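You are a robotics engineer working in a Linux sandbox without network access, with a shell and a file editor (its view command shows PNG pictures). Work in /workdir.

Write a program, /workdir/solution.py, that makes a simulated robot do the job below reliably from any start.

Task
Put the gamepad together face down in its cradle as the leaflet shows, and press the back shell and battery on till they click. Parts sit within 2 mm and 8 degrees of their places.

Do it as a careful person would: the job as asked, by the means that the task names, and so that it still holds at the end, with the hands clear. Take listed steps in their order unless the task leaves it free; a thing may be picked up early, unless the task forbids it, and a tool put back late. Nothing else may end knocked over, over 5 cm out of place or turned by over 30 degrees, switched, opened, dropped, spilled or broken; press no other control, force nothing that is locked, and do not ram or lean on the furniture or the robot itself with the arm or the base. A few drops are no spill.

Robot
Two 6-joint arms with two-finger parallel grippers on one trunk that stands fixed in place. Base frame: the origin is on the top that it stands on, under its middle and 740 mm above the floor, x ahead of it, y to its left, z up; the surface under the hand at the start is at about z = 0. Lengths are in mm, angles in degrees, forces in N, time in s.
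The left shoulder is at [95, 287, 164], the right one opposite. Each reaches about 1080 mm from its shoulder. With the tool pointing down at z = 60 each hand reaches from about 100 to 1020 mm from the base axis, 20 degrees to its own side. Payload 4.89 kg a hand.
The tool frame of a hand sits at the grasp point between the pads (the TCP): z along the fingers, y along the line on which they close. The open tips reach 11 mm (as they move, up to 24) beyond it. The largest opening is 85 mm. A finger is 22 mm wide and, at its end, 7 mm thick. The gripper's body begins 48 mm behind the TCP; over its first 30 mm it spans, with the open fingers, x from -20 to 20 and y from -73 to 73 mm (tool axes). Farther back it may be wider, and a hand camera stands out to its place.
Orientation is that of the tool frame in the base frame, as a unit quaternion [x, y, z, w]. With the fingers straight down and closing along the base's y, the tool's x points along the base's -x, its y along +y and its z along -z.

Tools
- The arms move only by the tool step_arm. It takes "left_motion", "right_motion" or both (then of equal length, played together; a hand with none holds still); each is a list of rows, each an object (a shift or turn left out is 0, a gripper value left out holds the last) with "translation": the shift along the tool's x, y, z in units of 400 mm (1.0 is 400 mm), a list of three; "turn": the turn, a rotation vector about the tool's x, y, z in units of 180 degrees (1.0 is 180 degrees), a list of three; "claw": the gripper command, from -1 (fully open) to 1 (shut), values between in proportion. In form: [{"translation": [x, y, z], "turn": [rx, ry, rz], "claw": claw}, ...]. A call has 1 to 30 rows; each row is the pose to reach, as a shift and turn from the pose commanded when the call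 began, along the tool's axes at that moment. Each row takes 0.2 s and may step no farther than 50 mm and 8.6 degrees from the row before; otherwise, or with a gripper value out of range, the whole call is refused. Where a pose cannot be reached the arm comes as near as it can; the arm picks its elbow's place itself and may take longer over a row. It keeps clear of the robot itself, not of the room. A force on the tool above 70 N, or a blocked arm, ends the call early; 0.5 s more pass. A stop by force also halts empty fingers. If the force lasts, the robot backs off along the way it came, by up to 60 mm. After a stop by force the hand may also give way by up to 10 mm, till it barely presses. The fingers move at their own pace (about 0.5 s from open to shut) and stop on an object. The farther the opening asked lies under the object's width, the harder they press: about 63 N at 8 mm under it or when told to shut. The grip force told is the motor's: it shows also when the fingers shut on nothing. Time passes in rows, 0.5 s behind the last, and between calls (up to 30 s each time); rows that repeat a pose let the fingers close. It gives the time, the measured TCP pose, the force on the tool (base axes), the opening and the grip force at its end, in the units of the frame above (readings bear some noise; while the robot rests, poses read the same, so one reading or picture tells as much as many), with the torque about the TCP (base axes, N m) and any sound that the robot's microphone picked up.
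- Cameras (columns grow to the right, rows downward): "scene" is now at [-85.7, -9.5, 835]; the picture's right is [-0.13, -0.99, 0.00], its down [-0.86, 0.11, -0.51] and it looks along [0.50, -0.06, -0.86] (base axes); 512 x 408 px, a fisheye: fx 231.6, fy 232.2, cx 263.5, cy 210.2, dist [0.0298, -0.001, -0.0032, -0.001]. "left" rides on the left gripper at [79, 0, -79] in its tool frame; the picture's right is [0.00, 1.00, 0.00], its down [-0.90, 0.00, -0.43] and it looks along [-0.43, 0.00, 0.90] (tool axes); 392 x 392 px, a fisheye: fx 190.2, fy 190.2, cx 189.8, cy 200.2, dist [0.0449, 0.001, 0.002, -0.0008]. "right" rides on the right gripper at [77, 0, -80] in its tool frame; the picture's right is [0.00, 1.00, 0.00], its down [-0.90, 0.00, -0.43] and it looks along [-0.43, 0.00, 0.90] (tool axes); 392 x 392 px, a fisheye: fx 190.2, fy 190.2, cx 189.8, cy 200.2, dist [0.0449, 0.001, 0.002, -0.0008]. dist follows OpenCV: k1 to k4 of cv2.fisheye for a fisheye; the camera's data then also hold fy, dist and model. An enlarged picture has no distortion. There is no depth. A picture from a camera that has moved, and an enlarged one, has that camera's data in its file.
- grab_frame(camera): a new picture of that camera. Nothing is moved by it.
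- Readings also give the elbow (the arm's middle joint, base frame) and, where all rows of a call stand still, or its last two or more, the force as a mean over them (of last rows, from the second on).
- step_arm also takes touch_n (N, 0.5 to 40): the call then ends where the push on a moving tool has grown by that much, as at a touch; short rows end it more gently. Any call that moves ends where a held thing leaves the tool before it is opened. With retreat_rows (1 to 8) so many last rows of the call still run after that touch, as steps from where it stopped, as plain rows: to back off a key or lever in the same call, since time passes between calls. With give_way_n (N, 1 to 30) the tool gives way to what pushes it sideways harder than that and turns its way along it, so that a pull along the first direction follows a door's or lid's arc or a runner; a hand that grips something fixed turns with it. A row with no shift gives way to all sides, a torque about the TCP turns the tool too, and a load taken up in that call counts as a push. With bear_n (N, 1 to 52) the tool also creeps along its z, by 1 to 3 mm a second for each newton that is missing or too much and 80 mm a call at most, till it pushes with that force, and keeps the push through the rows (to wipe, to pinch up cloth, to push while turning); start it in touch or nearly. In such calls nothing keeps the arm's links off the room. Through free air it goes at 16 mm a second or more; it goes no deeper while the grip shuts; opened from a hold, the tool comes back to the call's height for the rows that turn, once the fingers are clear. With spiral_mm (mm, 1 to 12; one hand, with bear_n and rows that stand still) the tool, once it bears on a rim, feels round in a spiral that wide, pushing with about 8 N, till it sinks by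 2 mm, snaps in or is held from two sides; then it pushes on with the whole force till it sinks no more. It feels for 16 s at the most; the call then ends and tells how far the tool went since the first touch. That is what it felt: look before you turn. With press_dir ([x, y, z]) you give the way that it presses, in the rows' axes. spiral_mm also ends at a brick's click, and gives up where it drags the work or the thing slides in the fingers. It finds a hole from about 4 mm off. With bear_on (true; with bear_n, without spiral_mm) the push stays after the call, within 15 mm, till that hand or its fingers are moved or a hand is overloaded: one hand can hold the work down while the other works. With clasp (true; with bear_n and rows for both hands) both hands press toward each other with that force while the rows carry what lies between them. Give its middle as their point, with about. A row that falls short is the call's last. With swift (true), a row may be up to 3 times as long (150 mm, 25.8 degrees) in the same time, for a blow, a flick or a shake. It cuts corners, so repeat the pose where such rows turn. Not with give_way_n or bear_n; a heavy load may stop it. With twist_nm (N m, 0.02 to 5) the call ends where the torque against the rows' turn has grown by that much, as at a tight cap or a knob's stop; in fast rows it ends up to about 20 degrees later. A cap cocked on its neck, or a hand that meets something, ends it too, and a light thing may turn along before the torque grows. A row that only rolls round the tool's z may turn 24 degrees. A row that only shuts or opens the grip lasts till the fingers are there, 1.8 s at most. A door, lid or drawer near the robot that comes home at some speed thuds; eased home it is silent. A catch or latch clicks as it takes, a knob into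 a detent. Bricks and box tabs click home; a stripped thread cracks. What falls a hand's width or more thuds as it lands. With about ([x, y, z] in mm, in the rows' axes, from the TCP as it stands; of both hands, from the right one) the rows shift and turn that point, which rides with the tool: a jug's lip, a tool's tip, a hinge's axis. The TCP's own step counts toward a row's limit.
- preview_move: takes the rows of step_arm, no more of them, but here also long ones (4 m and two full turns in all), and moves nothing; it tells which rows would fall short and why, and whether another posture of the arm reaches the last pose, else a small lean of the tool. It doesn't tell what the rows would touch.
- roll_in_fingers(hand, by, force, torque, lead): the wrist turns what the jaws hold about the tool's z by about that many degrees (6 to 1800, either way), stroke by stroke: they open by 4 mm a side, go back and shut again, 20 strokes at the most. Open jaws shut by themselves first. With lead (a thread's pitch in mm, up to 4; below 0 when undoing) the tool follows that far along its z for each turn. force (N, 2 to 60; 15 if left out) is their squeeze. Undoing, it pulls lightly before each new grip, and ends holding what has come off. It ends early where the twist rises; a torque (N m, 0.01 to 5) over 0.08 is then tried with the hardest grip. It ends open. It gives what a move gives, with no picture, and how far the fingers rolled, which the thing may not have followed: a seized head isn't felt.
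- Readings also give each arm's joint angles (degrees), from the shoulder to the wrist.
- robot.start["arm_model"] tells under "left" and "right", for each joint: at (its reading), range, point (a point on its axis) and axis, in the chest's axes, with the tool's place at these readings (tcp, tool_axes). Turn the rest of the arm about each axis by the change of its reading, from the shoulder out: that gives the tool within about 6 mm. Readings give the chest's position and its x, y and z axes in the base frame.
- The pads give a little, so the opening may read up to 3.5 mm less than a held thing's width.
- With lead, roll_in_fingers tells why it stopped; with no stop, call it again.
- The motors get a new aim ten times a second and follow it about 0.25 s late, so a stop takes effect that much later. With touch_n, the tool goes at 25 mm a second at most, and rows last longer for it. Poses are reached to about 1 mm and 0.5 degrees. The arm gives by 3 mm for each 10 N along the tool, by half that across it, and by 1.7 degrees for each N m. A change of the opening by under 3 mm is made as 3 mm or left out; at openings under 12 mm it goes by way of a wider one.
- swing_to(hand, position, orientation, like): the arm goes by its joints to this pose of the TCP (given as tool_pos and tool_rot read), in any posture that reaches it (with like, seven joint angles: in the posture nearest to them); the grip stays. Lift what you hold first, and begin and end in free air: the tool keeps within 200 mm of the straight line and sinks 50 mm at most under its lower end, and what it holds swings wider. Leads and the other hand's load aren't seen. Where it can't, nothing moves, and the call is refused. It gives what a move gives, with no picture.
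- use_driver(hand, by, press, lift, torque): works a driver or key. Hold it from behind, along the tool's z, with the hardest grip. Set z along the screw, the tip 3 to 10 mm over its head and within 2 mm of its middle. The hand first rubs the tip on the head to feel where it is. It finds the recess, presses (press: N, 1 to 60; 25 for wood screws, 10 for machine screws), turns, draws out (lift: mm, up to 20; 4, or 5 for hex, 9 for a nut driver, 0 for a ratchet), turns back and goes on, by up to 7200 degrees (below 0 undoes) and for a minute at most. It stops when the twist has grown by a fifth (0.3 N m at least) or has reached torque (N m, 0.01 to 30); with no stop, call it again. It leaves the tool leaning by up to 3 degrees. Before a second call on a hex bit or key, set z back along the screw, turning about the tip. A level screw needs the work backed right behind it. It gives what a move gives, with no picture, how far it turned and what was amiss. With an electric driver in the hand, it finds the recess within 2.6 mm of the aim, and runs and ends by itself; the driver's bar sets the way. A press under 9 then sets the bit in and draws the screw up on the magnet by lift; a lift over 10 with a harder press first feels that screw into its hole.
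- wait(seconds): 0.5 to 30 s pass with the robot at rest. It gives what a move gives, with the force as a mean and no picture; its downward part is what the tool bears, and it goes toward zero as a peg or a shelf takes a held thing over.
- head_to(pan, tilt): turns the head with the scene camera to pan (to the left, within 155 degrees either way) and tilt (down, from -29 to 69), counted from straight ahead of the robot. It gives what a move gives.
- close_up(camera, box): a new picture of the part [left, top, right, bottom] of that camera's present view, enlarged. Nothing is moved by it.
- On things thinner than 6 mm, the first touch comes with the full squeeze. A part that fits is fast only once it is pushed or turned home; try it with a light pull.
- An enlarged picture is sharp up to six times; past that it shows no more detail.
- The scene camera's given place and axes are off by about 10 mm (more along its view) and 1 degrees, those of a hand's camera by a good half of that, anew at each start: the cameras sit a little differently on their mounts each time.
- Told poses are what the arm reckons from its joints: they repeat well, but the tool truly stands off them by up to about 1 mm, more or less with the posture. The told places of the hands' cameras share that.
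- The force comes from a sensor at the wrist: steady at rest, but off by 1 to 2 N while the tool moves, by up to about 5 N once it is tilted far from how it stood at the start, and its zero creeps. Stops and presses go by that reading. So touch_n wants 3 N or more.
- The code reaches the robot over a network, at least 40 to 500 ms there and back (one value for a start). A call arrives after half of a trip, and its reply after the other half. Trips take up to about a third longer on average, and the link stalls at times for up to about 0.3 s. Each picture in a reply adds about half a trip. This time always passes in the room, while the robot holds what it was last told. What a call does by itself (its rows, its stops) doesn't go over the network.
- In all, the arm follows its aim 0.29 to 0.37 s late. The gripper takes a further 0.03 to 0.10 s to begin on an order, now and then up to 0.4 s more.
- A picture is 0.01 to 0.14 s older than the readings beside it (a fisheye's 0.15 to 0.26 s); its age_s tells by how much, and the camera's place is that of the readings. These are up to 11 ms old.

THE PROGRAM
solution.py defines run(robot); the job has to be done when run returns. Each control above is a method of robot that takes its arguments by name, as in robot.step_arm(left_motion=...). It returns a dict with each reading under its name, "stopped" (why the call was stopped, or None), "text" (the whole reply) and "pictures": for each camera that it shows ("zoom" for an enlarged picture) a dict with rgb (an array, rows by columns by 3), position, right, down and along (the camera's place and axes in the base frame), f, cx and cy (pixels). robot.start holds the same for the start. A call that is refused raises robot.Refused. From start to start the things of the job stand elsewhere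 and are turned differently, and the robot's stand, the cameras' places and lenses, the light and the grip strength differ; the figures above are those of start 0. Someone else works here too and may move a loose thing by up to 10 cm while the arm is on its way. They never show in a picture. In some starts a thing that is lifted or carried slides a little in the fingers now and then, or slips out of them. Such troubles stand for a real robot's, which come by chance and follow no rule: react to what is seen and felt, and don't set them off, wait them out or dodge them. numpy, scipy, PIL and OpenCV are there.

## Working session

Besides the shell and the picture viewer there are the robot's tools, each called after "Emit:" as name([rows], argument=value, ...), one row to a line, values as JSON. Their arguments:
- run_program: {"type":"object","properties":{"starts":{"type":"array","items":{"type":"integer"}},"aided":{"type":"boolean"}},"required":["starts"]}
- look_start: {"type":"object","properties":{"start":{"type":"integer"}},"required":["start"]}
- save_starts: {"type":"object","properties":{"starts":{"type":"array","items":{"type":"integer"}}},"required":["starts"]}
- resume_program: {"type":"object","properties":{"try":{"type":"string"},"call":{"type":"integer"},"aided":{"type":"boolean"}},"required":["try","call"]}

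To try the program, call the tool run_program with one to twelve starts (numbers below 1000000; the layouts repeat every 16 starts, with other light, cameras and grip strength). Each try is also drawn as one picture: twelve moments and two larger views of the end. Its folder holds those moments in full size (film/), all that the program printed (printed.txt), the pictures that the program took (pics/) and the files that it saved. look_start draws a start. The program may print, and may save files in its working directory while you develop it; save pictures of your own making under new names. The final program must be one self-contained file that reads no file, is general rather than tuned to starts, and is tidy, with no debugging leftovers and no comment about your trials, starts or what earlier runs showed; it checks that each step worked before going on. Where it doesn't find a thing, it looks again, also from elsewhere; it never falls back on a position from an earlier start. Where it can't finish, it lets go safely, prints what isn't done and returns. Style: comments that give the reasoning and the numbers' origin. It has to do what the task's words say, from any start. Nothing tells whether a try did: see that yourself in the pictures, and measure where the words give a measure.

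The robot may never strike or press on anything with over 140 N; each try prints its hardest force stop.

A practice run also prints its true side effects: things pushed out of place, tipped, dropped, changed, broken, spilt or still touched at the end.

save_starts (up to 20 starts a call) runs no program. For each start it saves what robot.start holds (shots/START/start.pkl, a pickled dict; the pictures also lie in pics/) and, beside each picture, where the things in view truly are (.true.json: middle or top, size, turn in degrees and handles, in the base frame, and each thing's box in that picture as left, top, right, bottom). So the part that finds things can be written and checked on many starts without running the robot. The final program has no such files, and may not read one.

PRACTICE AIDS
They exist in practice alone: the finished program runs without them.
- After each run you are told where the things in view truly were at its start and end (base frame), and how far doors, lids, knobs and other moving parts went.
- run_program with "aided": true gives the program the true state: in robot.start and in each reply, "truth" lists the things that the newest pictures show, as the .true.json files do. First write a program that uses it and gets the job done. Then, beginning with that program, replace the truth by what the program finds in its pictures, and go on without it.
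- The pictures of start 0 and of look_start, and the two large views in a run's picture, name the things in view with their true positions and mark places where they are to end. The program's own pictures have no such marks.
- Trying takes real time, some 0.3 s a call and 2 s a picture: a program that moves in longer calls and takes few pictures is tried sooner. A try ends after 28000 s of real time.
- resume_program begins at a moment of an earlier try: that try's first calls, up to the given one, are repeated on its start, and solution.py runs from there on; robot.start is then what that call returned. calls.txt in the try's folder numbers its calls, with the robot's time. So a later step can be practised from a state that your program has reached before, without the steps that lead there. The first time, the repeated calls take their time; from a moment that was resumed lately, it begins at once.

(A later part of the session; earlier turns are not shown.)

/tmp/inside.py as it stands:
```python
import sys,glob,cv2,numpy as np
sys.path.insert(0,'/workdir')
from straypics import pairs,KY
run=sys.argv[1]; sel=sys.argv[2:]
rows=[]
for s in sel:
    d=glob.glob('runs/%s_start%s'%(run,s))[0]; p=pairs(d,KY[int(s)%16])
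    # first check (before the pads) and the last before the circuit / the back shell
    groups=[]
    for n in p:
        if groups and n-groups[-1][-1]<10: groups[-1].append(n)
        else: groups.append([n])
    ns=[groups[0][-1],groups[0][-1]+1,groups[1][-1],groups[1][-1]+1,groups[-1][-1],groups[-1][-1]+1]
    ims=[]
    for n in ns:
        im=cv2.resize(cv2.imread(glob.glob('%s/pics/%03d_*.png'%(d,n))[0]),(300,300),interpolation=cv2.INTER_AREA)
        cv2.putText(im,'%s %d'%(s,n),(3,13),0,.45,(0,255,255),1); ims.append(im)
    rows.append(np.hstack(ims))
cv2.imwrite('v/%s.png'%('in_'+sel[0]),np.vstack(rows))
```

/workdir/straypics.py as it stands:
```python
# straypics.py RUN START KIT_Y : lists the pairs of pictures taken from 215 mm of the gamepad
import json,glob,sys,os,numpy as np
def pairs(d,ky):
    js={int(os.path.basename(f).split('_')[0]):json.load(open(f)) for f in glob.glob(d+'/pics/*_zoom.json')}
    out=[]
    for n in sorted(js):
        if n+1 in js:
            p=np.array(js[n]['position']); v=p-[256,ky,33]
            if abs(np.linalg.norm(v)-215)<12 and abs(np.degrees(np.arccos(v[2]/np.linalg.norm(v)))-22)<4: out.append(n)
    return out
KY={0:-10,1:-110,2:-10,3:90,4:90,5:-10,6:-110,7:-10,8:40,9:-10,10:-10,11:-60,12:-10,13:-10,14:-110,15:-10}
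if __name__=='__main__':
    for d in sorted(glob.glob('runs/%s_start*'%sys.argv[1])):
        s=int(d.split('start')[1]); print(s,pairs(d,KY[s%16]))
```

Emit:
run_program(starts=[627306,627307,627308,627309,627310,627311,627312,627313,627314,627315,627316,627317])

```text
start 627306: the program ran to its end; ended at 1141 s after 772 calls; force stops 0; side effects: none; picture: runs/103_start627306/film.png
truly, at the start (base frame, mm): gamepad face shell middle [390.0, 195.0, 26.0], turned -90.0 degrees; cross key middle [49.0, 129.0, 6.0], turned 137.0 degrees; orange gamepad button middle [95.0, 139.0, 6.0], turned -143.0 degrees; green gamepad button middle [301.0, 240.0, 16.0], turned 36.0 degrees; pink gamepad button middle [177.0, 10.0, 6.0], turned -2.0 degrees; blue gamepad button middle [86.0, 70.0, 6.0], turned -99.0 degrees; white gamepad button middle [112.0, 4.0, 6.0], turned -1.0 degrees; menu key strip middle [331.0, 298.0, 6.0], turned 175.0 degrees; shoulder key middle [149.0, 232.0, 5.0], turned -2.0 degrees; shoulder key middle [64.0, 195.0, 5.0], turned -139.0 degrees; small vibration motor middle [231.0, 121.0, 19.0], turned 39.0 degrees; small vibration motor middle [265.0, 245.0, 19.0], turned 0.0 degrees; rubber contact pad middle [228.0, -145.0, 21.0], turned -90.0 degrees; rubber contact pad middle [228.0, -210.0, 21.0], turned -90.0 degrees; gamepad circuit board middle [300.0, -210.0, 23.0], turned -90.0 degrees; gamepad back shell middle [395.0, -210.0, 19.0], turned -90.0 degrees
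truly, at the end (base frame, mm): gamepad face shell middle [256.0, -10.0, 33.0], turned -90.0 degrees; orange gamepad button middle [275.0, 38.0, 26.0], turned -55.0 degrees; green gamepad button middle [262.0, 51.0, 26.0], turned -59.0 degrees; pink gamepad button middle [249.0, 38.0, 26.0], turned -76.0 degrees; blue gamepad button middle [262.0, 25.0, 26.0], turned 80.0 degrees; white gamepad button middle [274.0, -10.0, 26.0], turned -109.0 degrees; menu key strip middle [253.0, -10.0, 27.0], turned 90.0 degrees; shoulder key middle [293.0, -50.0, 30.0], turned -90.0 degrees; shoulder key middle [293.0, 30.0, 30.0], turned -91.0 degrees; small vibration motor middle [229.0, 43.0, 34.0], turned 174.0 degrees; small vibration motor middle [230.0, -63.0, 34.0], turned -13.0 degrees; rubber contact pad middle [262.0, -58.0, 35.0], turned 90.0 degrees; rubber contact pad middle [262.0, 38.0, 35.0], turned -1.0 degrees; gamepad circuit board middle [263.0, -10.0, 41.0], turned -90.0 degrees; gamepad back shell middle [256.0, -10.0, 42.0], turned -90.0 degrees; clip-on battery middle [268.0, -10.0, 55.0], turned 90.0 degrees
orange button: the orange button is not held as meant
The gamepad is put together; the back shell and the battery have clicked.

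start 627307: the program ran to its end; ended at 1373 s after 845 calls; force stops 0; side effects: none; picture: runs/103_start627307/film.png
truly, at the start (base frame, mm): gamepad face shell middle [402.0, 126.0, 26.0], turned -79.0 degrees; cross key middle [240.0, 209.0, 16.0], turned -97.0 degrees; pink gamepad button middle [341.0, 268.0, 6.0], turned -57.0 degrees; blue gamepad button middle [176.0, 88.0, 6.0], turned 158.0 degrees; white gamepad button middle [300.0, 70.0, 16.0], turned 65.0 degrees; shoulder key middle [201.0, 264.0, 5.0], turned 30.0 degrees; shoulder key middle [179.0, 215.0, 11.0], turned -2.0 degrees; small vibration motor middle [340.0, 228.0, 19.0], turned -178.0 degrees; small vibration motor middle [155.0, 279.0, 9.0], turned -6.0 degrees; rubber contact pad middle [228.0, -195.0, 21.0], turned -90.0 degrees; rubber contact pad middle [228.0, -260.0, 21.0], turned -90.0 degrees; gamepad circuit board middle [300.0, -260.0, 23.0], turned -90.0 degrees; gamepad back shell middle [395.0, -260.0, 19.0], turned -90.0 degrees; clip-on battery middle [412.0, -111.0, 17.0], turned -127.0 degrees; gamepad leaflet middle [587.0, -130.0, 133.0], turned -90.0 degrees; fuses case middle [667.0, 292.0, 32.0], turned -92.0 degrees
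truly, at the end (base frame, mm): gamepad face shell middle [256.0, -60.0, 33.0], turned -90.0 degrees; cross key middle [262.0, -108.0, 26.0], turned -179.0 degrees; pink gamepad button middle [249.0, -12.0, 26.0], turned 125.0 degrees; blue gamepad button middle [262.0, -24.0, 26.0], turned 158.0 degrees; white gamepad button middle [274.0, -59.0, 26.0], turned -116.0 degrees; shoulder key middle [293.0, -20.0, 30.0], turned -89.0 degrees; shoulder key middle [293.0, -100.0, 30.0], turned -89.0 degrees; small vibration motor middle [229.0, -6.0, 34.0], turned -88.0 degrees; small vibration motor middle [229.0, -113.0, 34.0], turned -20.0 degrees; rubber contact pad middle [262.0, -12.0, 35.0], turned -1.0 degrees; gamepad circuit board middle [263.0, -60.0, 41.0], turned -90.0 degrees; gamepad back shell middle [256.0, -60.0, 42.0], turned -90.0 degrees; clip-on battery middle [268.0, -60.0, 55.0], turned -90.0 degrees; gamepad kit board middle [320.0, -60.0, 10.0], turned -90.0 degrees; gamepad cradle middle [255.0, -60.0, 20.0], turned -90.0 degrees; gamepad leaflet middle [587.0, -130.0, 133.0], turned -90.0 degrees
cross key: as the cross key sits in the fingers, they have no room at its seat
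motor: it is no longer seen in its seat
The gamepad is put together; the back shell and the battery have clicked.

start 627308: the program ran to its end; ended at 1798 s after 1159 calls; force stops 0; side effects: none; picture: runs/103_start627308/film.png
truly, at the start (base frame, mm): gamepad face shell middle [390.0, 195.0, 26.0], turned -90.0 degrees; orange gamepad button middle [155.0, 156.0, 6.0], turned 11.0 degrees; green gamepad button middle [289.0, 255.0, 16.0], turned -98.0 degrees; blue gamepad button middle [175.0, -16.0, 6.0], turned 118.0 degrees; white gamepad button middle [182.0, 230.0, 7.0], turned -105.0 degrees; shoulder key middle [361.0, 307.0, 9.0], turned -101.0 degrees; small vibration motor middle [263.0, 312.0, 7.0], turned 1.0 degrees; small vibration motor middle [216.0, 138.0, 19.0], turned -55.0 degrees; rubber contact pad middle [228.0, -145.0, 21.0], turned -90.0 degrees; rubber contact pad middle [228.0, -210.0, 21.0], turned -90.0 degrees; gamepad circuit board middle [300.0, -210.0, 23.0], turned -90.0 degrees; gamepad back shell middle [395.0, -210.0, 19.0], turned -90.0 degrees; clip-on battery middle [392.0, 31.0, 17.0], turned -86.0 degrees; fuses case middle [667.0, 342.0, 32.0], turned -92.0 degrees; gamepad leaflet middle [599.0, -105.0, 133.0], turned -86.0 degrees; springs case middle [660.0, 510.0, 32.0], turned -87.0 degrees
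truly, at the end (base frame, mm): gamepad face shell middle [256.0, -10.0, 33.0], turned -90.0 degrees; shoulder key middle [293.0, -50.0, 30.0], turned -91.0 degrees; gamepad back shell middle [256.0, -10.0, 42.0], turned -90.0 degrees; clip-on battery middle [268.0, -10.0, 55.0], turned 90.0 degrees; gamepad kit board middle [320.0, -10.0, 10.0], turned -90.0 degrees; gamepad cradle middle [255.0, -10.0, 20.0], turned -90.0 degrees; gamepad leaflet middle [599.0, -105.0, 133.0], turned -86.0 degrees
white button: stopped in row 17 (right hand): the held thing left the tool; the commanded pose is now the measured one
white button: the right arm fell short of its aim
cross key: as the cross key sits in the fingers, they have no room at its seat
The gamepad is put together; the back shell and the battery have clicked.

start 627309: the program ran to its end; ended at 2772 s after 1782 calls; force stops 0; side effects: none; picture: runs/103_start627309/film.png
truly, at the start (base frame, mm): gamepad face shell middle [393.0, 158.0, 26.0], turned -90.0 degrees; cross key middle [240.0, 116.0, 16.0], turned -21.0 degrees; orange gamepad button middle [327.0, 310.0, 6.0], turned 9.0 degrees; green gamepad button middle [46.0, 100.0, 6.0], turned -70.0 degrees; pink gamepad button middle [148.0, 9.0, 6.0], turned 99.0 degrees; blue gamepad button middle [162.0, -46.0, 6.0], turned -123.0 degrees; white gamepad button middle [268.0, 315.0, 6.0], turned 6.0 degrees; menu key strip middle [63.0, 186.0, 6.0], turned -62.0 degrees; shoulder key middle [168.0, 312.0, 5.0], turned -88.0 degrees; shoulder key middle [76.0, 58.0, 5.0], turned -49.0 degrees; small vibration motor middle [162.0, 74.0, 9.0], turned 140.0 degrees; small vibration motor middle [176.0, 192.0,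 9.0], turned -9.0 degrees; rubber contact pad middle [228.0, -145.0, 21.0], turned -90.0 degrees; rubber contact pad middle [228.0, -210.0, 21.0], turned -90.0 degrees; gamepad circuit board middle [300.0, -210.0, 23.0], turned -90.0 degrees; gamepad back shell middle [395.0, -210.0, 19.0], turned -90.0 degrees
truly, at the end (base frame, mm): gamepad face shell middle [256.0, -10.0, 33.0], turned -90.0 degrees; cross key middle [262.0, -58.0, 26.0], turned -90.0 degrees; orange gamepad button middle [275.0, 37.0, 26.0], turned 27.0 degrees; pink gamepad button middle [249.0, 38.0, 26.0], turned 55.0 degrees; blue gamepad button middle [262.0, 25.0, 26.0], turned -144.0 degrees; white gamepad button middle [274.0, -10.0, 26.0], turned 40.0 degrees; shoulder key middle [293.0, 30.0, 30.0], turned -90.0 degrees; shoulder key middle [293.0, -50.0, 30.0], turned -90.0 degrees; small vibration motor middle [229.0, 43.0, 34.0], turned -17.0 degrees; small vibration motor middle [229.0, -63.0, 34.0], turned 52.0 degrees; rubber contact pad middle [262.0, -58.0, 35.0], turned 1.0 degrees; rubber contact pad middle [262.0, 38.0, 35.0], turned -90.0 degrees; gamepad circuit board middle [263.0, -11.0, 41.0], turned -90.0 degrees; gamepad back shell middle [256.0, -10.0, 42.0], turned -90.0 degrees; clip-on battery middle [268.0, -10.0, 55.0], turned 90.0 degrees; gamepad kit board middle [320.0, -10.0, 10.0], turned -90.0 degrees
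cross key: the cross key does not go in
cross key: as the cross key sits in the fingers, they have no room at its seat
motor: stopped in row 6 (right hand): the held thing left the tool; the commanded pose is now the measured one
contact pad: stopped in row 4 (right hand): the held thing left the tool; the commanded pose is now the measured one
contact pad: the contact pad is not held as meant
contact pad: the contact pad is not held as meant
contact pad: stopped in row 4 (right hand): the held thing left the tool; the commanded pose is now the measured one
contact pad: stopped in row 4 (right hand): the held thing left the tool; the commanded pose is now the measured one
contact pad: stopped in row 4 (right hand): the held thing left the tool; the commanded pose is now the measured one
contact pad: stopped in row 4 (right hand): the held thing left the tool; the commanded pose is now the measured one
contact pad: the contact pad is not held as meant
contact pad: stopped in row 6 (right hand): the held thing left the tool; the commanded pose is now the measured one
The gamepad is put together; the back shell and the battery have clicked.

start 627310: the program ran to its end; ended at 1462 s after 855 calls; force stops 1, the hardest at 70 N; side effects: none; picture: runs/103_start627310/film.png
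truly, at the start (base frame, mm): gamepad face shell middle [397.0, 56.0, 26.0], turned -85.0 degrees; cross key middle [337.0, 168.0, 16.0], turned -61.0 degrees; orange gamepad button middle [175.0, 73.0, 6.0], turned -94.0 degrees; blue gamepad button middle [219.0, 154.0, 16.0], turned -174.0 degrees; small vibration motor middle [312.0, 121.0, 19.0], turned 168.0 degrees; small vibration motor middle [225.0, 60.0, 19.0], turned 102.0 degrees; rubber contact pad middle [228.0, -245.0, 21.0], turned -90.0 degrees; rubber contact pad middle [228.0, -310.0, 21.0], turned -90.0 degrees; gamepad circuit board middle [300.0, -310.0, 23.0], turned -90.0 degrees; gamepad back shell middle [405.0, -247.0, 19.0], turned 109.0 degrees; clip-on battery middle [430.0, -74.0, 17.0], turned -74.0 degrees; gamepad leaflet middle [601.0, -125.0, 133.0], turned -95.0 degrees; fuses case middle [667.0, 242.0, 32.0], turned -92.0 degrees; hinges case middle [657.0, -615.0, 32.0], turned -95.0 degrees; springs case middle [660.0, 410.0, 32.0], turned -87.0 degrees; duster middle [299.0, 335.0, 23.0], its own corners [[287.0, 423.0, 25.0], [280.0, 337.0, 5.0], [260.0, 279.0, 10.0], [378.0, 336.0, 6.0]], 19% lying open
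truly, at the end (base frame, mm): gamepad face shell middle [255.0, -110.0, 33.0], turned -90.0 degrees; cross key middle [261.0, -157.0, 26.0], turned 89.0 degrees; orange gamepad button middle [274.0, -62.0, 26.0], turned 169.0 degrees; blue gamepad button middle [262.0, -74.0, 26.0], turned -109.0 degrees; shoulder key middle [292.0, -70.0, 30.0], turned -91.0 degrees; shoulder key middle [292.0, -150.0, 30.0], turned -90.0 degrees; small vibration motor middle [229.0, -162.0, 34.0], turned 49.0 degrees; small vibration motor middle [230.0, -56.0, 34.0], turned 147.0 degrees; rubber contact pad middle [262.0, -61.0, 35.0], turned -1.0 degrees; rubber contact pad middle [262.0, -157.0, 35.0], turned 89.0 degrees; gamepad circuit board middle [263.0, -109.0, 41.0], turned -90.0 degrees; gamepad back shell middle [255.0, -110.0, 42.0], turned -90.0 degrees; clip-on battery middle [267.0, -110.0, 55.0], turned 90.0 degrees; gamepad kit board middle [320.0, -110.0, 10.0], turned -90.0 degrees; gamepad cradle middle [255.0, -110.0, 20.0], turned -90.0 degrees; gamepad leaflet middle [601.0, -125.0, 133.0], turned -95.0 degrees
pink button: the pink button is no longer where it was seen
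cross key: the cross key does not go in
cross key: as the cross key sits in the fingers, they have no room at its seat
The gamepad is put together; the back shell and the battery have clicked.

start 627311: the program ran to its end; ended at 1461 s after 898 calls; force stops 0; side effects: none; picture: runs/103_start627311/film.png
truly, at the start (base frame, mm): gamepad face shell middle [386.0, 123.0, 26.0], turned 94.0 degrees; cross key middle [244.0, 308.0, 6.0], turned -146.0 degrees; pink gamepad button middle [176.0, 95.0, 6.0], turned 140.0 degrees; blue gamepad button middle [358.0, 318.0, 6.0], turned -150.0 degrees; white gamepad button middle [291.0, 132.0, 16.0], turned -132.0 degrees; shoulder key middle [181.0, 166.0, 6.0], turned 91.0 degrees; small vibration motor middle [322.0, 245.0, 19.0], turned -19.0 degrees; small vibration motor middle [295.0, 285.0, 19.0], turned 53.0 degrees; rubber contact pad middle [228.0, -145.0, 21.0], turned -90.0 degrees; rubber contact pad middle [228.0, -210.0, 21.0], turned -90.0 degrees; gamepad circuit board middle [300.0, -210.0, 23.0], turned -90.0 degrees; gamepad back shell middle [395.0, -210.0, 19.0], turned -90.0 degrees; clip-on battery middle [370.0, -34.0, 17.0], turned -108.0 degrees; gamepad leaflet middle [610.0, 33.0, 133.0], turned -89.0 degrees; fuses case middle [667.0, 342.0, 32.0], turned -92.0 degrees; hinges case middle [657.0, -515.0, 32.0], turned -95.0 degrees
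truly, at the end (base frame, mm): gamepad face shell middle [255.0, -9.0, 33.0], turned -90.0 degrees; cross key middle [261.0, -57.0, 26.0], turned -90.0 degrees; blue gamepad button middle [261.0, 26.0, 26.0], turned 123.0 degrees; white gamepad button middle [273.0, -9.0, 26.0], turned 15.0 degrees; shoulder key middle [293.0, -49.0, 30.0], turned -90.0 degrees; small vibration motor middle [229.0, -62.0, 34.0], turned 10.0 degrees; small vibration motor middle [229.0, 43.0, 34.0], turned -8.0 degrees; gamepad circuit board middle [262.0, -9.0, 41.0], turned -90.0 degrees; gamepad back shell middle [255.0, -9.0, 42.0], turned -90.0 degrees; clip-on battery middle [267.0, -9.0, 55.0], turned 90.0 degrees; gamepad kit board middle [320.0, -10.0, 10.0], turned -90.0 degrees; gamepad cradle middle [255.0, -10.0, 20.0], turned -90.0 degrees; gamepad leaflet middle [610.0, 33.0, 133.0], turned -89.0 degrees
orange button: the orange button is not held as meant
cross key: as the cross key sits in the fingers, they have no room at its seat
The gamepad is put together; the back shell and the battery have clicked.

start 627312: the program ran to its end; ended at 2207 s after 1271 calls; force stops 0; side effects: none; picture: runs/103_start627312/film.png
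truly, at the start (base frame, mm): gamepad face shell middle [390.0, 195.0, 26.0], turned -90.0 degrees; orange gamepad button middle [143.0, 59.0, 6.0], turned -53.0 degrees; menu key strip middle [275.0, 256.0, 16.0], turned 61.0 degrees; shoulder key middle [216.0, 168.0, 15.0], turned 82.0 degrees; shoulder key middle [350.0, 310.0, 6.0], turned -176.0 degrees; small vibration motor middle [258.0, 160.0, 19.0], turned 19.0 degrees; small vibration motor middle [159.0, 98.0, 9.0], turned -62.0 degrees; rubber contact pad middle [228.0, -145.0, 21.0], turned -90.0 degrees; rubber contact pad middle [228.0, -210.0, 21.0], turned -90.0 degrees; gamepad circuit board middle [300.0, -210.0, 23.0], turned -90.0 degrees; gamepad back shell middle [395.0, -210.0, 19.0], turned -90.0 degrees; clip-on battery middle [431.0, -19.0, 17.0], turned -115.0 degrees; gamepad leaflet middle [587.0, -78.0, 133.0], turned -89.0 degrees; fuses case middle [667.0, 342.0, 32.0], turned -92.0 degrees; springs case middle [660.0, 510.0, 32.0], turned -87.0 degrees; duster middle [299.0, 435.0, 23.0], its own corners [[287.0, 523.0, 25.0], [280.0, 437.0, 5.0], [260.0, 379.0, 10.0], [378.0, 436.0, 6.0]], 19% lying open
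truly, at the end (base frame, mm): gamepad face shell middle [256.0, -9.0, 33.0], turned -90.0 degrees; menu key strip middle [252.0, -9.0, 27.0], turned 90.0 degrees; shoulder key middle [293.0, 31.0, 30.0], turned -90.0 degrees; shoulder key middle [293.0, -49.0, 30.0], turned -90.0 degrees; small vibration motor middle [229.0, -62.0, 34.0], turned 177.0 degrees; gamepad back shell middle [256.0, -9.0, 42.0], turned -90.0 degrees; clip-on battery middle [268.0, -9.0, 55.0], turned -90.0 degrees; gamepad kit board middle [320.0, -10.0, 10.0], turned -90.0 degrees; gamepad cradle middle [255.0, -10.0, 20.0], turned -90.0 degrees; gamepad leaflet middle [587.0, -78.0, 133.0], turned -89.0 degrees
green button: stopped in row 18 (right hand): the held thing left the tool; the commanded pose is now the measured one
blue button: the blue button is not held as meant
pink button: the pink button does not go in
pink button: the pink button does not go in
cross key: as the cross key sits in the fingers, they have no room at its seat
shoulder key: stopped in row 15 (right hand): the held thing left the tool; the commanded pose is now the measured one
The gamepad is put together; the back shell and the battery have clicked.

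start 627313: the program ran to its end; ended at 1367 s after 789 calls; force stops 0; side effects: none; picture: runs/103_start627313/film.png
truly, at the start (base frame, mm): gamepad face shell middle [390.0, 95.0, 26.0], turned -90.0 degrees; cross key middle [296.0, 201.0, 11.0], turned -65.0 degrees; orange gamepad button middle [134.0, -105.0, 6.0], turned -6.0 degrees; pink gamepad button middle [268.0, 155.0, 16.0], turned -30.0 degrees; blue gamepad button middle [206.0, 178.0, 16.0], turned 63.0 degrees; menu key strip middle [179.0, 106.0, 5.0], turned -100.0 degrees; shoulder key middle [350.0, 203.0, 5.0], turned -147.0 degrees; small vibration motor middle [123.0, 85.0, 9.0], turned 58.0 degrees; small vibration motor middle [177.0, -166.0, 9.0], turned 79.0 degrees; rubber contact pad middle [228.0, -245.0, 21.0], turned -90.0 degrees; rubber contact pad middle [228.0, -310.0, 21.0], turned -90.0 degrees; gamepad circuit board middle [300.0, -310.0, 23.0], turned -90.0 degrees; gamepad back shell middle [407.0, -300.0, 19.0], turned -91.0 degrees; clip-on battery middle [356.0, -120.0, 17.0], turned -34.0 degrees; hinges case middle [657.0, -615.0, 32.0], turned -95.0 degrees; gamepad leaflet middle [575.0, -163.0, 133.0], turned -92.0 degrees
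truly, at the end (base frame, mm): gamepad face shell middle [256.0, -110.0, 33.0], turned -90.0 degrees; cross key middle [262.0, -158.0, 26.0], turned 90.0 degrees; orange gamepad button middle [274.0, -63.0, 26.0], turned -101.0 degrees; pink gamepad button middle [250.0, -63.0, 26.0], turned -58.0 degrees; blue gamepad button middle [262.0, -75.0, 26.0], turned 123.0 degrees; menu key strip middle [253.0, -111.0, 27.0], turned 89.0 degrees; shoulder key middle [293.0, -150.0, 30.0], turned -91.0 degrees; small vibration motor middle [229.0, -57.0, 34.0], turned 131.0 degrees; small vibration motor middle [229.0, -163.0, 34.0], turned -132.0 degrees; rubber contact pad middle [262.0, -62.0, 35.0], turned -89.0 degrees; rubber contact pad middle [262.0, -158.0, 35.0], turned 90.0 degrees; gamepad circuit board middle [263.0, -111.0, 41.0], turned -90.0 degrees; gamepad back shell middle [256.0, -110.0, 42.0], turned -90.0 degrees; clip-on battery middle [268.0, -110.0, 55.0], turned -90.0 degrees; gamepad kit board middle [320.0, -110.0, 10.0], turned -90.0 degrees; gamepad cradle middle [255.0, -110.0, 20.0], turned -90.0 degrees
contact pad: stopped in row 5 (right hand): the held thing left the tool; the commanded pose is now the measured one
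contact pad: stopped in row 3 (right hand): the held thing left the tool; the commanded pose is now the measured one
The gamepad is put together; the back shell and the battery have clicked.

start 627314: the program ran to its end; ended at 1691 s after 925 calls; force stops 0; side effects: none; picture: runs/103_start627314/film.png
truly, at the start (base frame, mm): gamepad face shell middle [401.0, 214.0, 26.0], turned -80.0 degrees; pink gamepad button middle [240.0, 262.0, 16.0], turned -132.0 degrees; shoulder key middle [242.0, 193.0, 15.0], turned 42.0 degrees; small vibration motor middle [283.0, 307.0, 8.0], turned 4.0 degrees; small vibration motor middle [300.0, 154.0, 19.0], turned -108.0 degrees; rubber contact pad middle [228.0, -145.0, 21.0], turned -90.0 degrees; rubber contact pad middle [228.0, -210.0, 21.0], turned -90.0 degrees; gamepad circuit board middle [300.0, -210.0, 23.0], turned -90.0 degrees; gamepad back shell middle [395.0, -210.0, 19.0], turned -90.0 degrees; clip-on battery middle [436.0, -56.0, 17.0], turned 85.0 degrees; gamepad leaflet middle [613.0, -20.0, 133.0], turned -88.0 degrees; springs case middle [660.0, 510.0, 32.0], turned -87.0 degrees; gamepad kit board middle [320.0, -10.0, 10.0], turned -90.0 degrees; fuses case middle [667.0, 342.0, 32.0], turned -92.0 degrees; gamepad cradle middle [255.0, -10.0, 20.0], turned -90.0 degrees
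truly, at the end (base frame, mm): gamepad face shell middle [256.0, -10.0, 33.0], turned -90.0 degrees; pink gamepad button middle [249.0, 39.0, 26.0], turned 15.0 degrees; shoulder key middle [293.0, -50.0, 30.0], turned -90.0 degrees; shoulder key middle [293.0, 30.0, 30.0], turned -90.0 degrees; small vibration motor middle [230.0, -63.0, 34.0], turned 9.0 degrees; small vibration motor middle [229.0, 43.0, 34.0], turned 27.0 degrees; gamepad back shell middle [256.0, -10.0, 42.0], turned -90.0 degrees; clip-on battery middle [268.0, -10.0, 55.0], turned -90.0 degrees; gamepad kit board middle [320.0, -10.0, 10.0], turned -90.0 degrees; gamepad cradle middle [255.0, -10.0, 20.0], turned -90.0 degrees; gamepad leaflet middle [613.0, -20.0, 133.0], turned -88.0 degrees
green button: stopped in row 1 (right hand): the held thing left the tool; the commanded pose is now the measured one
cross key: as the cross key sits in the fingers, they have no room at its seat
The gamepad is put together; the back shell and the battery have clicked.

start 627315: the program ran to its end; ended at 1809 s after 1323 calls; force stops 0; side effects: none; picture: runs/103_start627315/film.png
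truly, at the start (base frame, mm): gamepad face shell middle [390.0, 295.0, 26.0], turned -90.0 degrees; cross key middle [128.0, 259.0, 6.0], turned 19.0 degrees; orange gamepad button middle [225.0, 357.0, 16.0], turned 26.0 degrees; green gamepad button middle [106.0, 98.0, 6.0], turned -147.0 degrees; pink gamepad button middle [254.0, 311.0, 16.0], turned -140.0 degrees; blue gamepad button middle [81.0, 296.0, 6.0], turned -139.0 degrees; white gamepad button middle [265.0, 204.0, 16.0], turned -40.0 degrees; menu key strip middle [228.0, 406.0, 5.0], turned 117.0 degrees; shoulder key middle [318.0, 206.0, 15.0], turned 177.0 degrees; small vibration motor middle [166.0, 150.0, 9.0], turned -78.0 degrees; small vibration motor middle [215.0, 301.0, 19.0], turned 50.0 degrees; rubber contact pad middle [228.0, -45.0, 21.0], turned -90.0 degrees; rubber contact pad middle [228.0, -110.0, 21.0], turned -90.0 degrees; gamepad circuit board middle [300.0, -110.0, 23.0], turned -90.0 degrees; gamepad back shell middle [421.0, -74.0, 19.0], turned 96.0 degrees; clip-on battery middle [436.0, 172.0, 17.0], turned 43.0 degrees
truly, at the end (base frame, mm): gamepad face shell middle [256.0, 91.0, 33.0], turned -90.0 degrees; cross key middle [262.0, 43.0, 26.0], turned 89.0 degrees; orange gamepad button middle [274.0, 139.0, 26.0], turned 173.0 degrees; pink gamepad button middle [249.0, 139.0, 26.0], turned -168.0 degrees; white gamepad button middle [274.0, 91.0, 26.0], turned 108.0 degrees; menu key strip middle [252.0, 90.0, 27.0], turned 90.0 degrees; shoulder key middle [293.0, 131.0, 30.0], turned -90.0 degrees; shoulder key middle [293.0, 51.0, 30.0], turned -90.0 degrees; small vibration motor middle [230.0, 144.0, 34.0], turned -13.0 degrees; small vibration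 motor middle [229.0, 38.0, 34.0], turned -23.0 degrees; gamepad back shell middle [256.0, 91.0, 42.0], turned -90.0 degrees; clip-on battery middle [268.0, 91.0, 55.0], turned 90.0 degrees; gamepad kit board middle [320.0, 90.0, 10.0], turned -90.0 degrees; gamepad cradle middle [255.0, 90.0, 20.0], turned -90.0 degrees; gamepad leaflet middle [606.0, 48.0, 133.0], turned -91.0 degrees
cross key: as the cross key sits in the fingers, they have no room at its seat
motor: the motor is no longer where it was seen
The gamepad is put together; the back shell and the battery have clicked.

start 627316: the program ran to its end; ended at 1586 s after 1089 calls; force stops 0; side effects: none; picture: runs/103_start627316/film.png
truly, at the start (base frame, mm): gamepad face shell middle [390.0, 295.0, 26.0], turned -90.0 degrees; cross key middle [237.0, 223.0, 16.0], turned -122.0 degrees; orange gamepad button middle [140.0, 121.0, 6.0], turned 73.0 degrees; green gamepad button middle [233.0, 401.0, 7.0], turned 167.0 degrees; pink gamepad button middle [364.0, 404.0, 6.0], turned -15.0 degrees; blue gamepad button middle [132.0, 197.0, 6.0], turned -100.0 degrees; white gamepad button middle [-5.0, 214.0, 6.0], turned -81.0 degrees; menu key strip middle [14.0, 163.0, 6.0], turned -17.0 degrees; shoulder key middle [68.0, 129.0, 5.0], turned 97.0 degrees; shoulder key middle [271.0, 352.0, 15.0], turned -90.0 degrees; small vibration motor middle [165.0, 315.0, 9.0], turned -92.0 degrees; small vibration motor middle [176.0, 275.0, 9.0], turned 83.0 degrees; rubber contact pad middle [228.0, -45.0, 21.0], turned -90.0 degrees; rubber contact pad middle [228.0, -110.0, 21.0], turned -90.0 degrees; gamepad circuit board middle [300.0, -110.0, 23.0], turned -90.0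 degrees; gamepad back shell middle [395.0, -110.0, 19.0], turned -90.0 degrees
truly, at the end (base frame, mm): gamepad face shell middle [256.0, 90.0, 33.0], turned -90.0 degrees; cross key middle [262.0, 42.0, 26.0], turned -179.0 degrees; orange gamepad button middle [274.0, 138.0, 26.0], turned 15.0 degrees; green gamepad button middle [261.0, 151.0, 26.0], turned 157.0 degrees; pink gamepad button middle [249.0, 138.0, 26.0], turned -18.0 degrees; blue gamepad button middle [262.0, 126.0, 26.0], turned -144.0 degrees; shoulder key middle [293.0, 130.0, 30.0], turned -90.0 degrees; shoulder key middle [293.0, 50.0, 30.0], turned -91.0 degrees; small vibration motor middle [230.0, 38.0, 34.0], turned -122.0 degrees; small vibration motor middle [229.0, 144.0, 34.0], turned 66.0 degrees; gamepad circuit board middle [263.0, 90.0, 41.0], turned -90.0 degrees; gamepad back shell middle [256.0, 90.0, 42.0], turned -90.0 degrees; clip-on battery middle [268.0, 90.0, 55.0], turned -90.0 degrees; gamepad kit board middle [320.0, 90.0, 10.0], turned -90.0 degrees; gamepad cradle middle [255.0, 90.0, 20.0], turned -90.0 degrees; gamepad leaflet middle [614.0, 75.0, 133.0], turned -90.0 degrees
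cross key: as the cross key sits in the fingers, they have no room at its seat
Trying again: stopped in row 9 (right hand): the held thing left the tool; the commanded pose is now the measured one
back shell: stopped in row 5 (right hand): the held thing left the tool; the commanded pose is now the measured one
The gamepad is put together; the back shell and the battery have clicked.

start 627317: the program ran to its end; ended at 1562 s after 975 calls; force stops 0; side effects: none; picture: runs/103_start627317/film.png
truly, at the start (base frame, mm): gamepad face shell middle [390.0, 195.0, 26.0], turned -90.0 degrees; cross key middle [140.0, -83.0, 6.0], turned 143.0 degrees; orange gamepad button middle [236.0, 299.0, 7.0], turned -167.0 degrees; blue gamepad button middle [277.0, 315.0, 6.0], turned 2.0 degrees; white gamepad button middle [267.0, 189.0, 16.0], turned -114.0 degrees; shoulder key middle [118.0, 86.0, 5.0], turned 2.0 degrees; shoulder key middle [317.0, 127.0, 15.0], turned -103.0 degrees; small vibration motor middle [169.0, 210.0, 7.0], turned -88.0 degrees; small vibration motor middle [234.0, 224.0, 19.0], turned 55.0 degrees; rubber contact pad middle [228.0, -145.0, 21.0], turned -90.0 degrees; rubber contact pad middle [228.0, -210.0, 21.0], turned -90.0 degrees; gamepad circuit board middle [300.0, -210.0, 23.0], turned -90.0 degrees; gamepad back shell middle [395.0, -210.0, 19.0], turned -90.0 degrees; clip-on battery middle [374.0, 70.0, 17.0], turned -83.0 degrees; gamepad leaflet middle [585.0, 11.0, 133.0], turned -86.0 degrees; fuses case middle [667.0, 342.0, 32.0], turned -92.0 degrees
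truly, at the end (base frame, mm): gamepad face shell middle [256.0, -10.0, 33.0], turned -90.0 degrees; cross key middle [262.0, -58.0, 26.0], turned 0.0 degrees; orange gamepad button middle [275.0, 38.0, 26.0], turned 56.0 degrees; blue gamepad button middle [262.0, 25.0, 26.0], turned -86.0 degrees; white gamepad button middle [274.0, -10.0, 26.0], turned 35.0 degrees; shoulder key middle [293.0, 30.0, 30.0], turned -90.0 degrees; shoulder key middle [293.0, -50.0, 30.0], turned -90.0 degrees; small vibration motor middle [229.0, -63.0, 34.0], turned 94.0 degrees; small vibration motor middle [230.0, 43.0, 34.0], turned -156.0 degrees; rubber contact pad middle [262.0, -58.0, 35.0], turned 90.0 degrees; rubber contact pad middle [262.0, 38.0, 35.0], turned 90.0 degrees; gamepad circuit board middle [263.0, -10.0, 41.0], turned -90.0 degrees; gamepad back shell middle [256.0, -10.0, 42.0], turned -90.0 degrees; clip-on battery middle [268.0, -10.0, 55.0], turned -90.0 degrees; gamepad kit board middle [320.0, -10.0, 10.0], turned -90.0 degrees; gamepad cradle middle [255.0, -10.0, 20.0], turned -90.0 degrees
cross key: as the cross key sits in the fingers, they have no room at its seat
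cross key: the cross key does not go in
cross key: as the cross key sits in the fingers, they have no room at its seat
The gamepad is put together; the back shell and the battery have clicked.
```

```bash
cd /workdir; cmp solution.py solution_final_103.py && cmp solution.py runs/103_start627317/solution.py && echo same; python3 straypics.py 103; python3 /tmp/inside.py 103 627306 627307 627308 627309; python3 /tmp/inside.py 103 627310 627311 627312 627313;  python3 /tmp/inside.py 103 627314 627315 627316 627317
```

```text
same
627306 [620, 624, 693, 728]
627307 [683, 758, 762, 817, 821]
627308 [1029, 1096, 1130, 1134]
627309 [1018, 1634, 1638, 1673]
627310 [719, 787, 833]
627311 [747, 752, 822, 867, 871]
627312 [1131, 1201, 1236]
627313 [611, 720, 766]
627314 [797, 864, 901]
627315 [1173, 1241, 1290, 1294]
627316 [834, 904, 994]
627317 [851, 920, 955]
```

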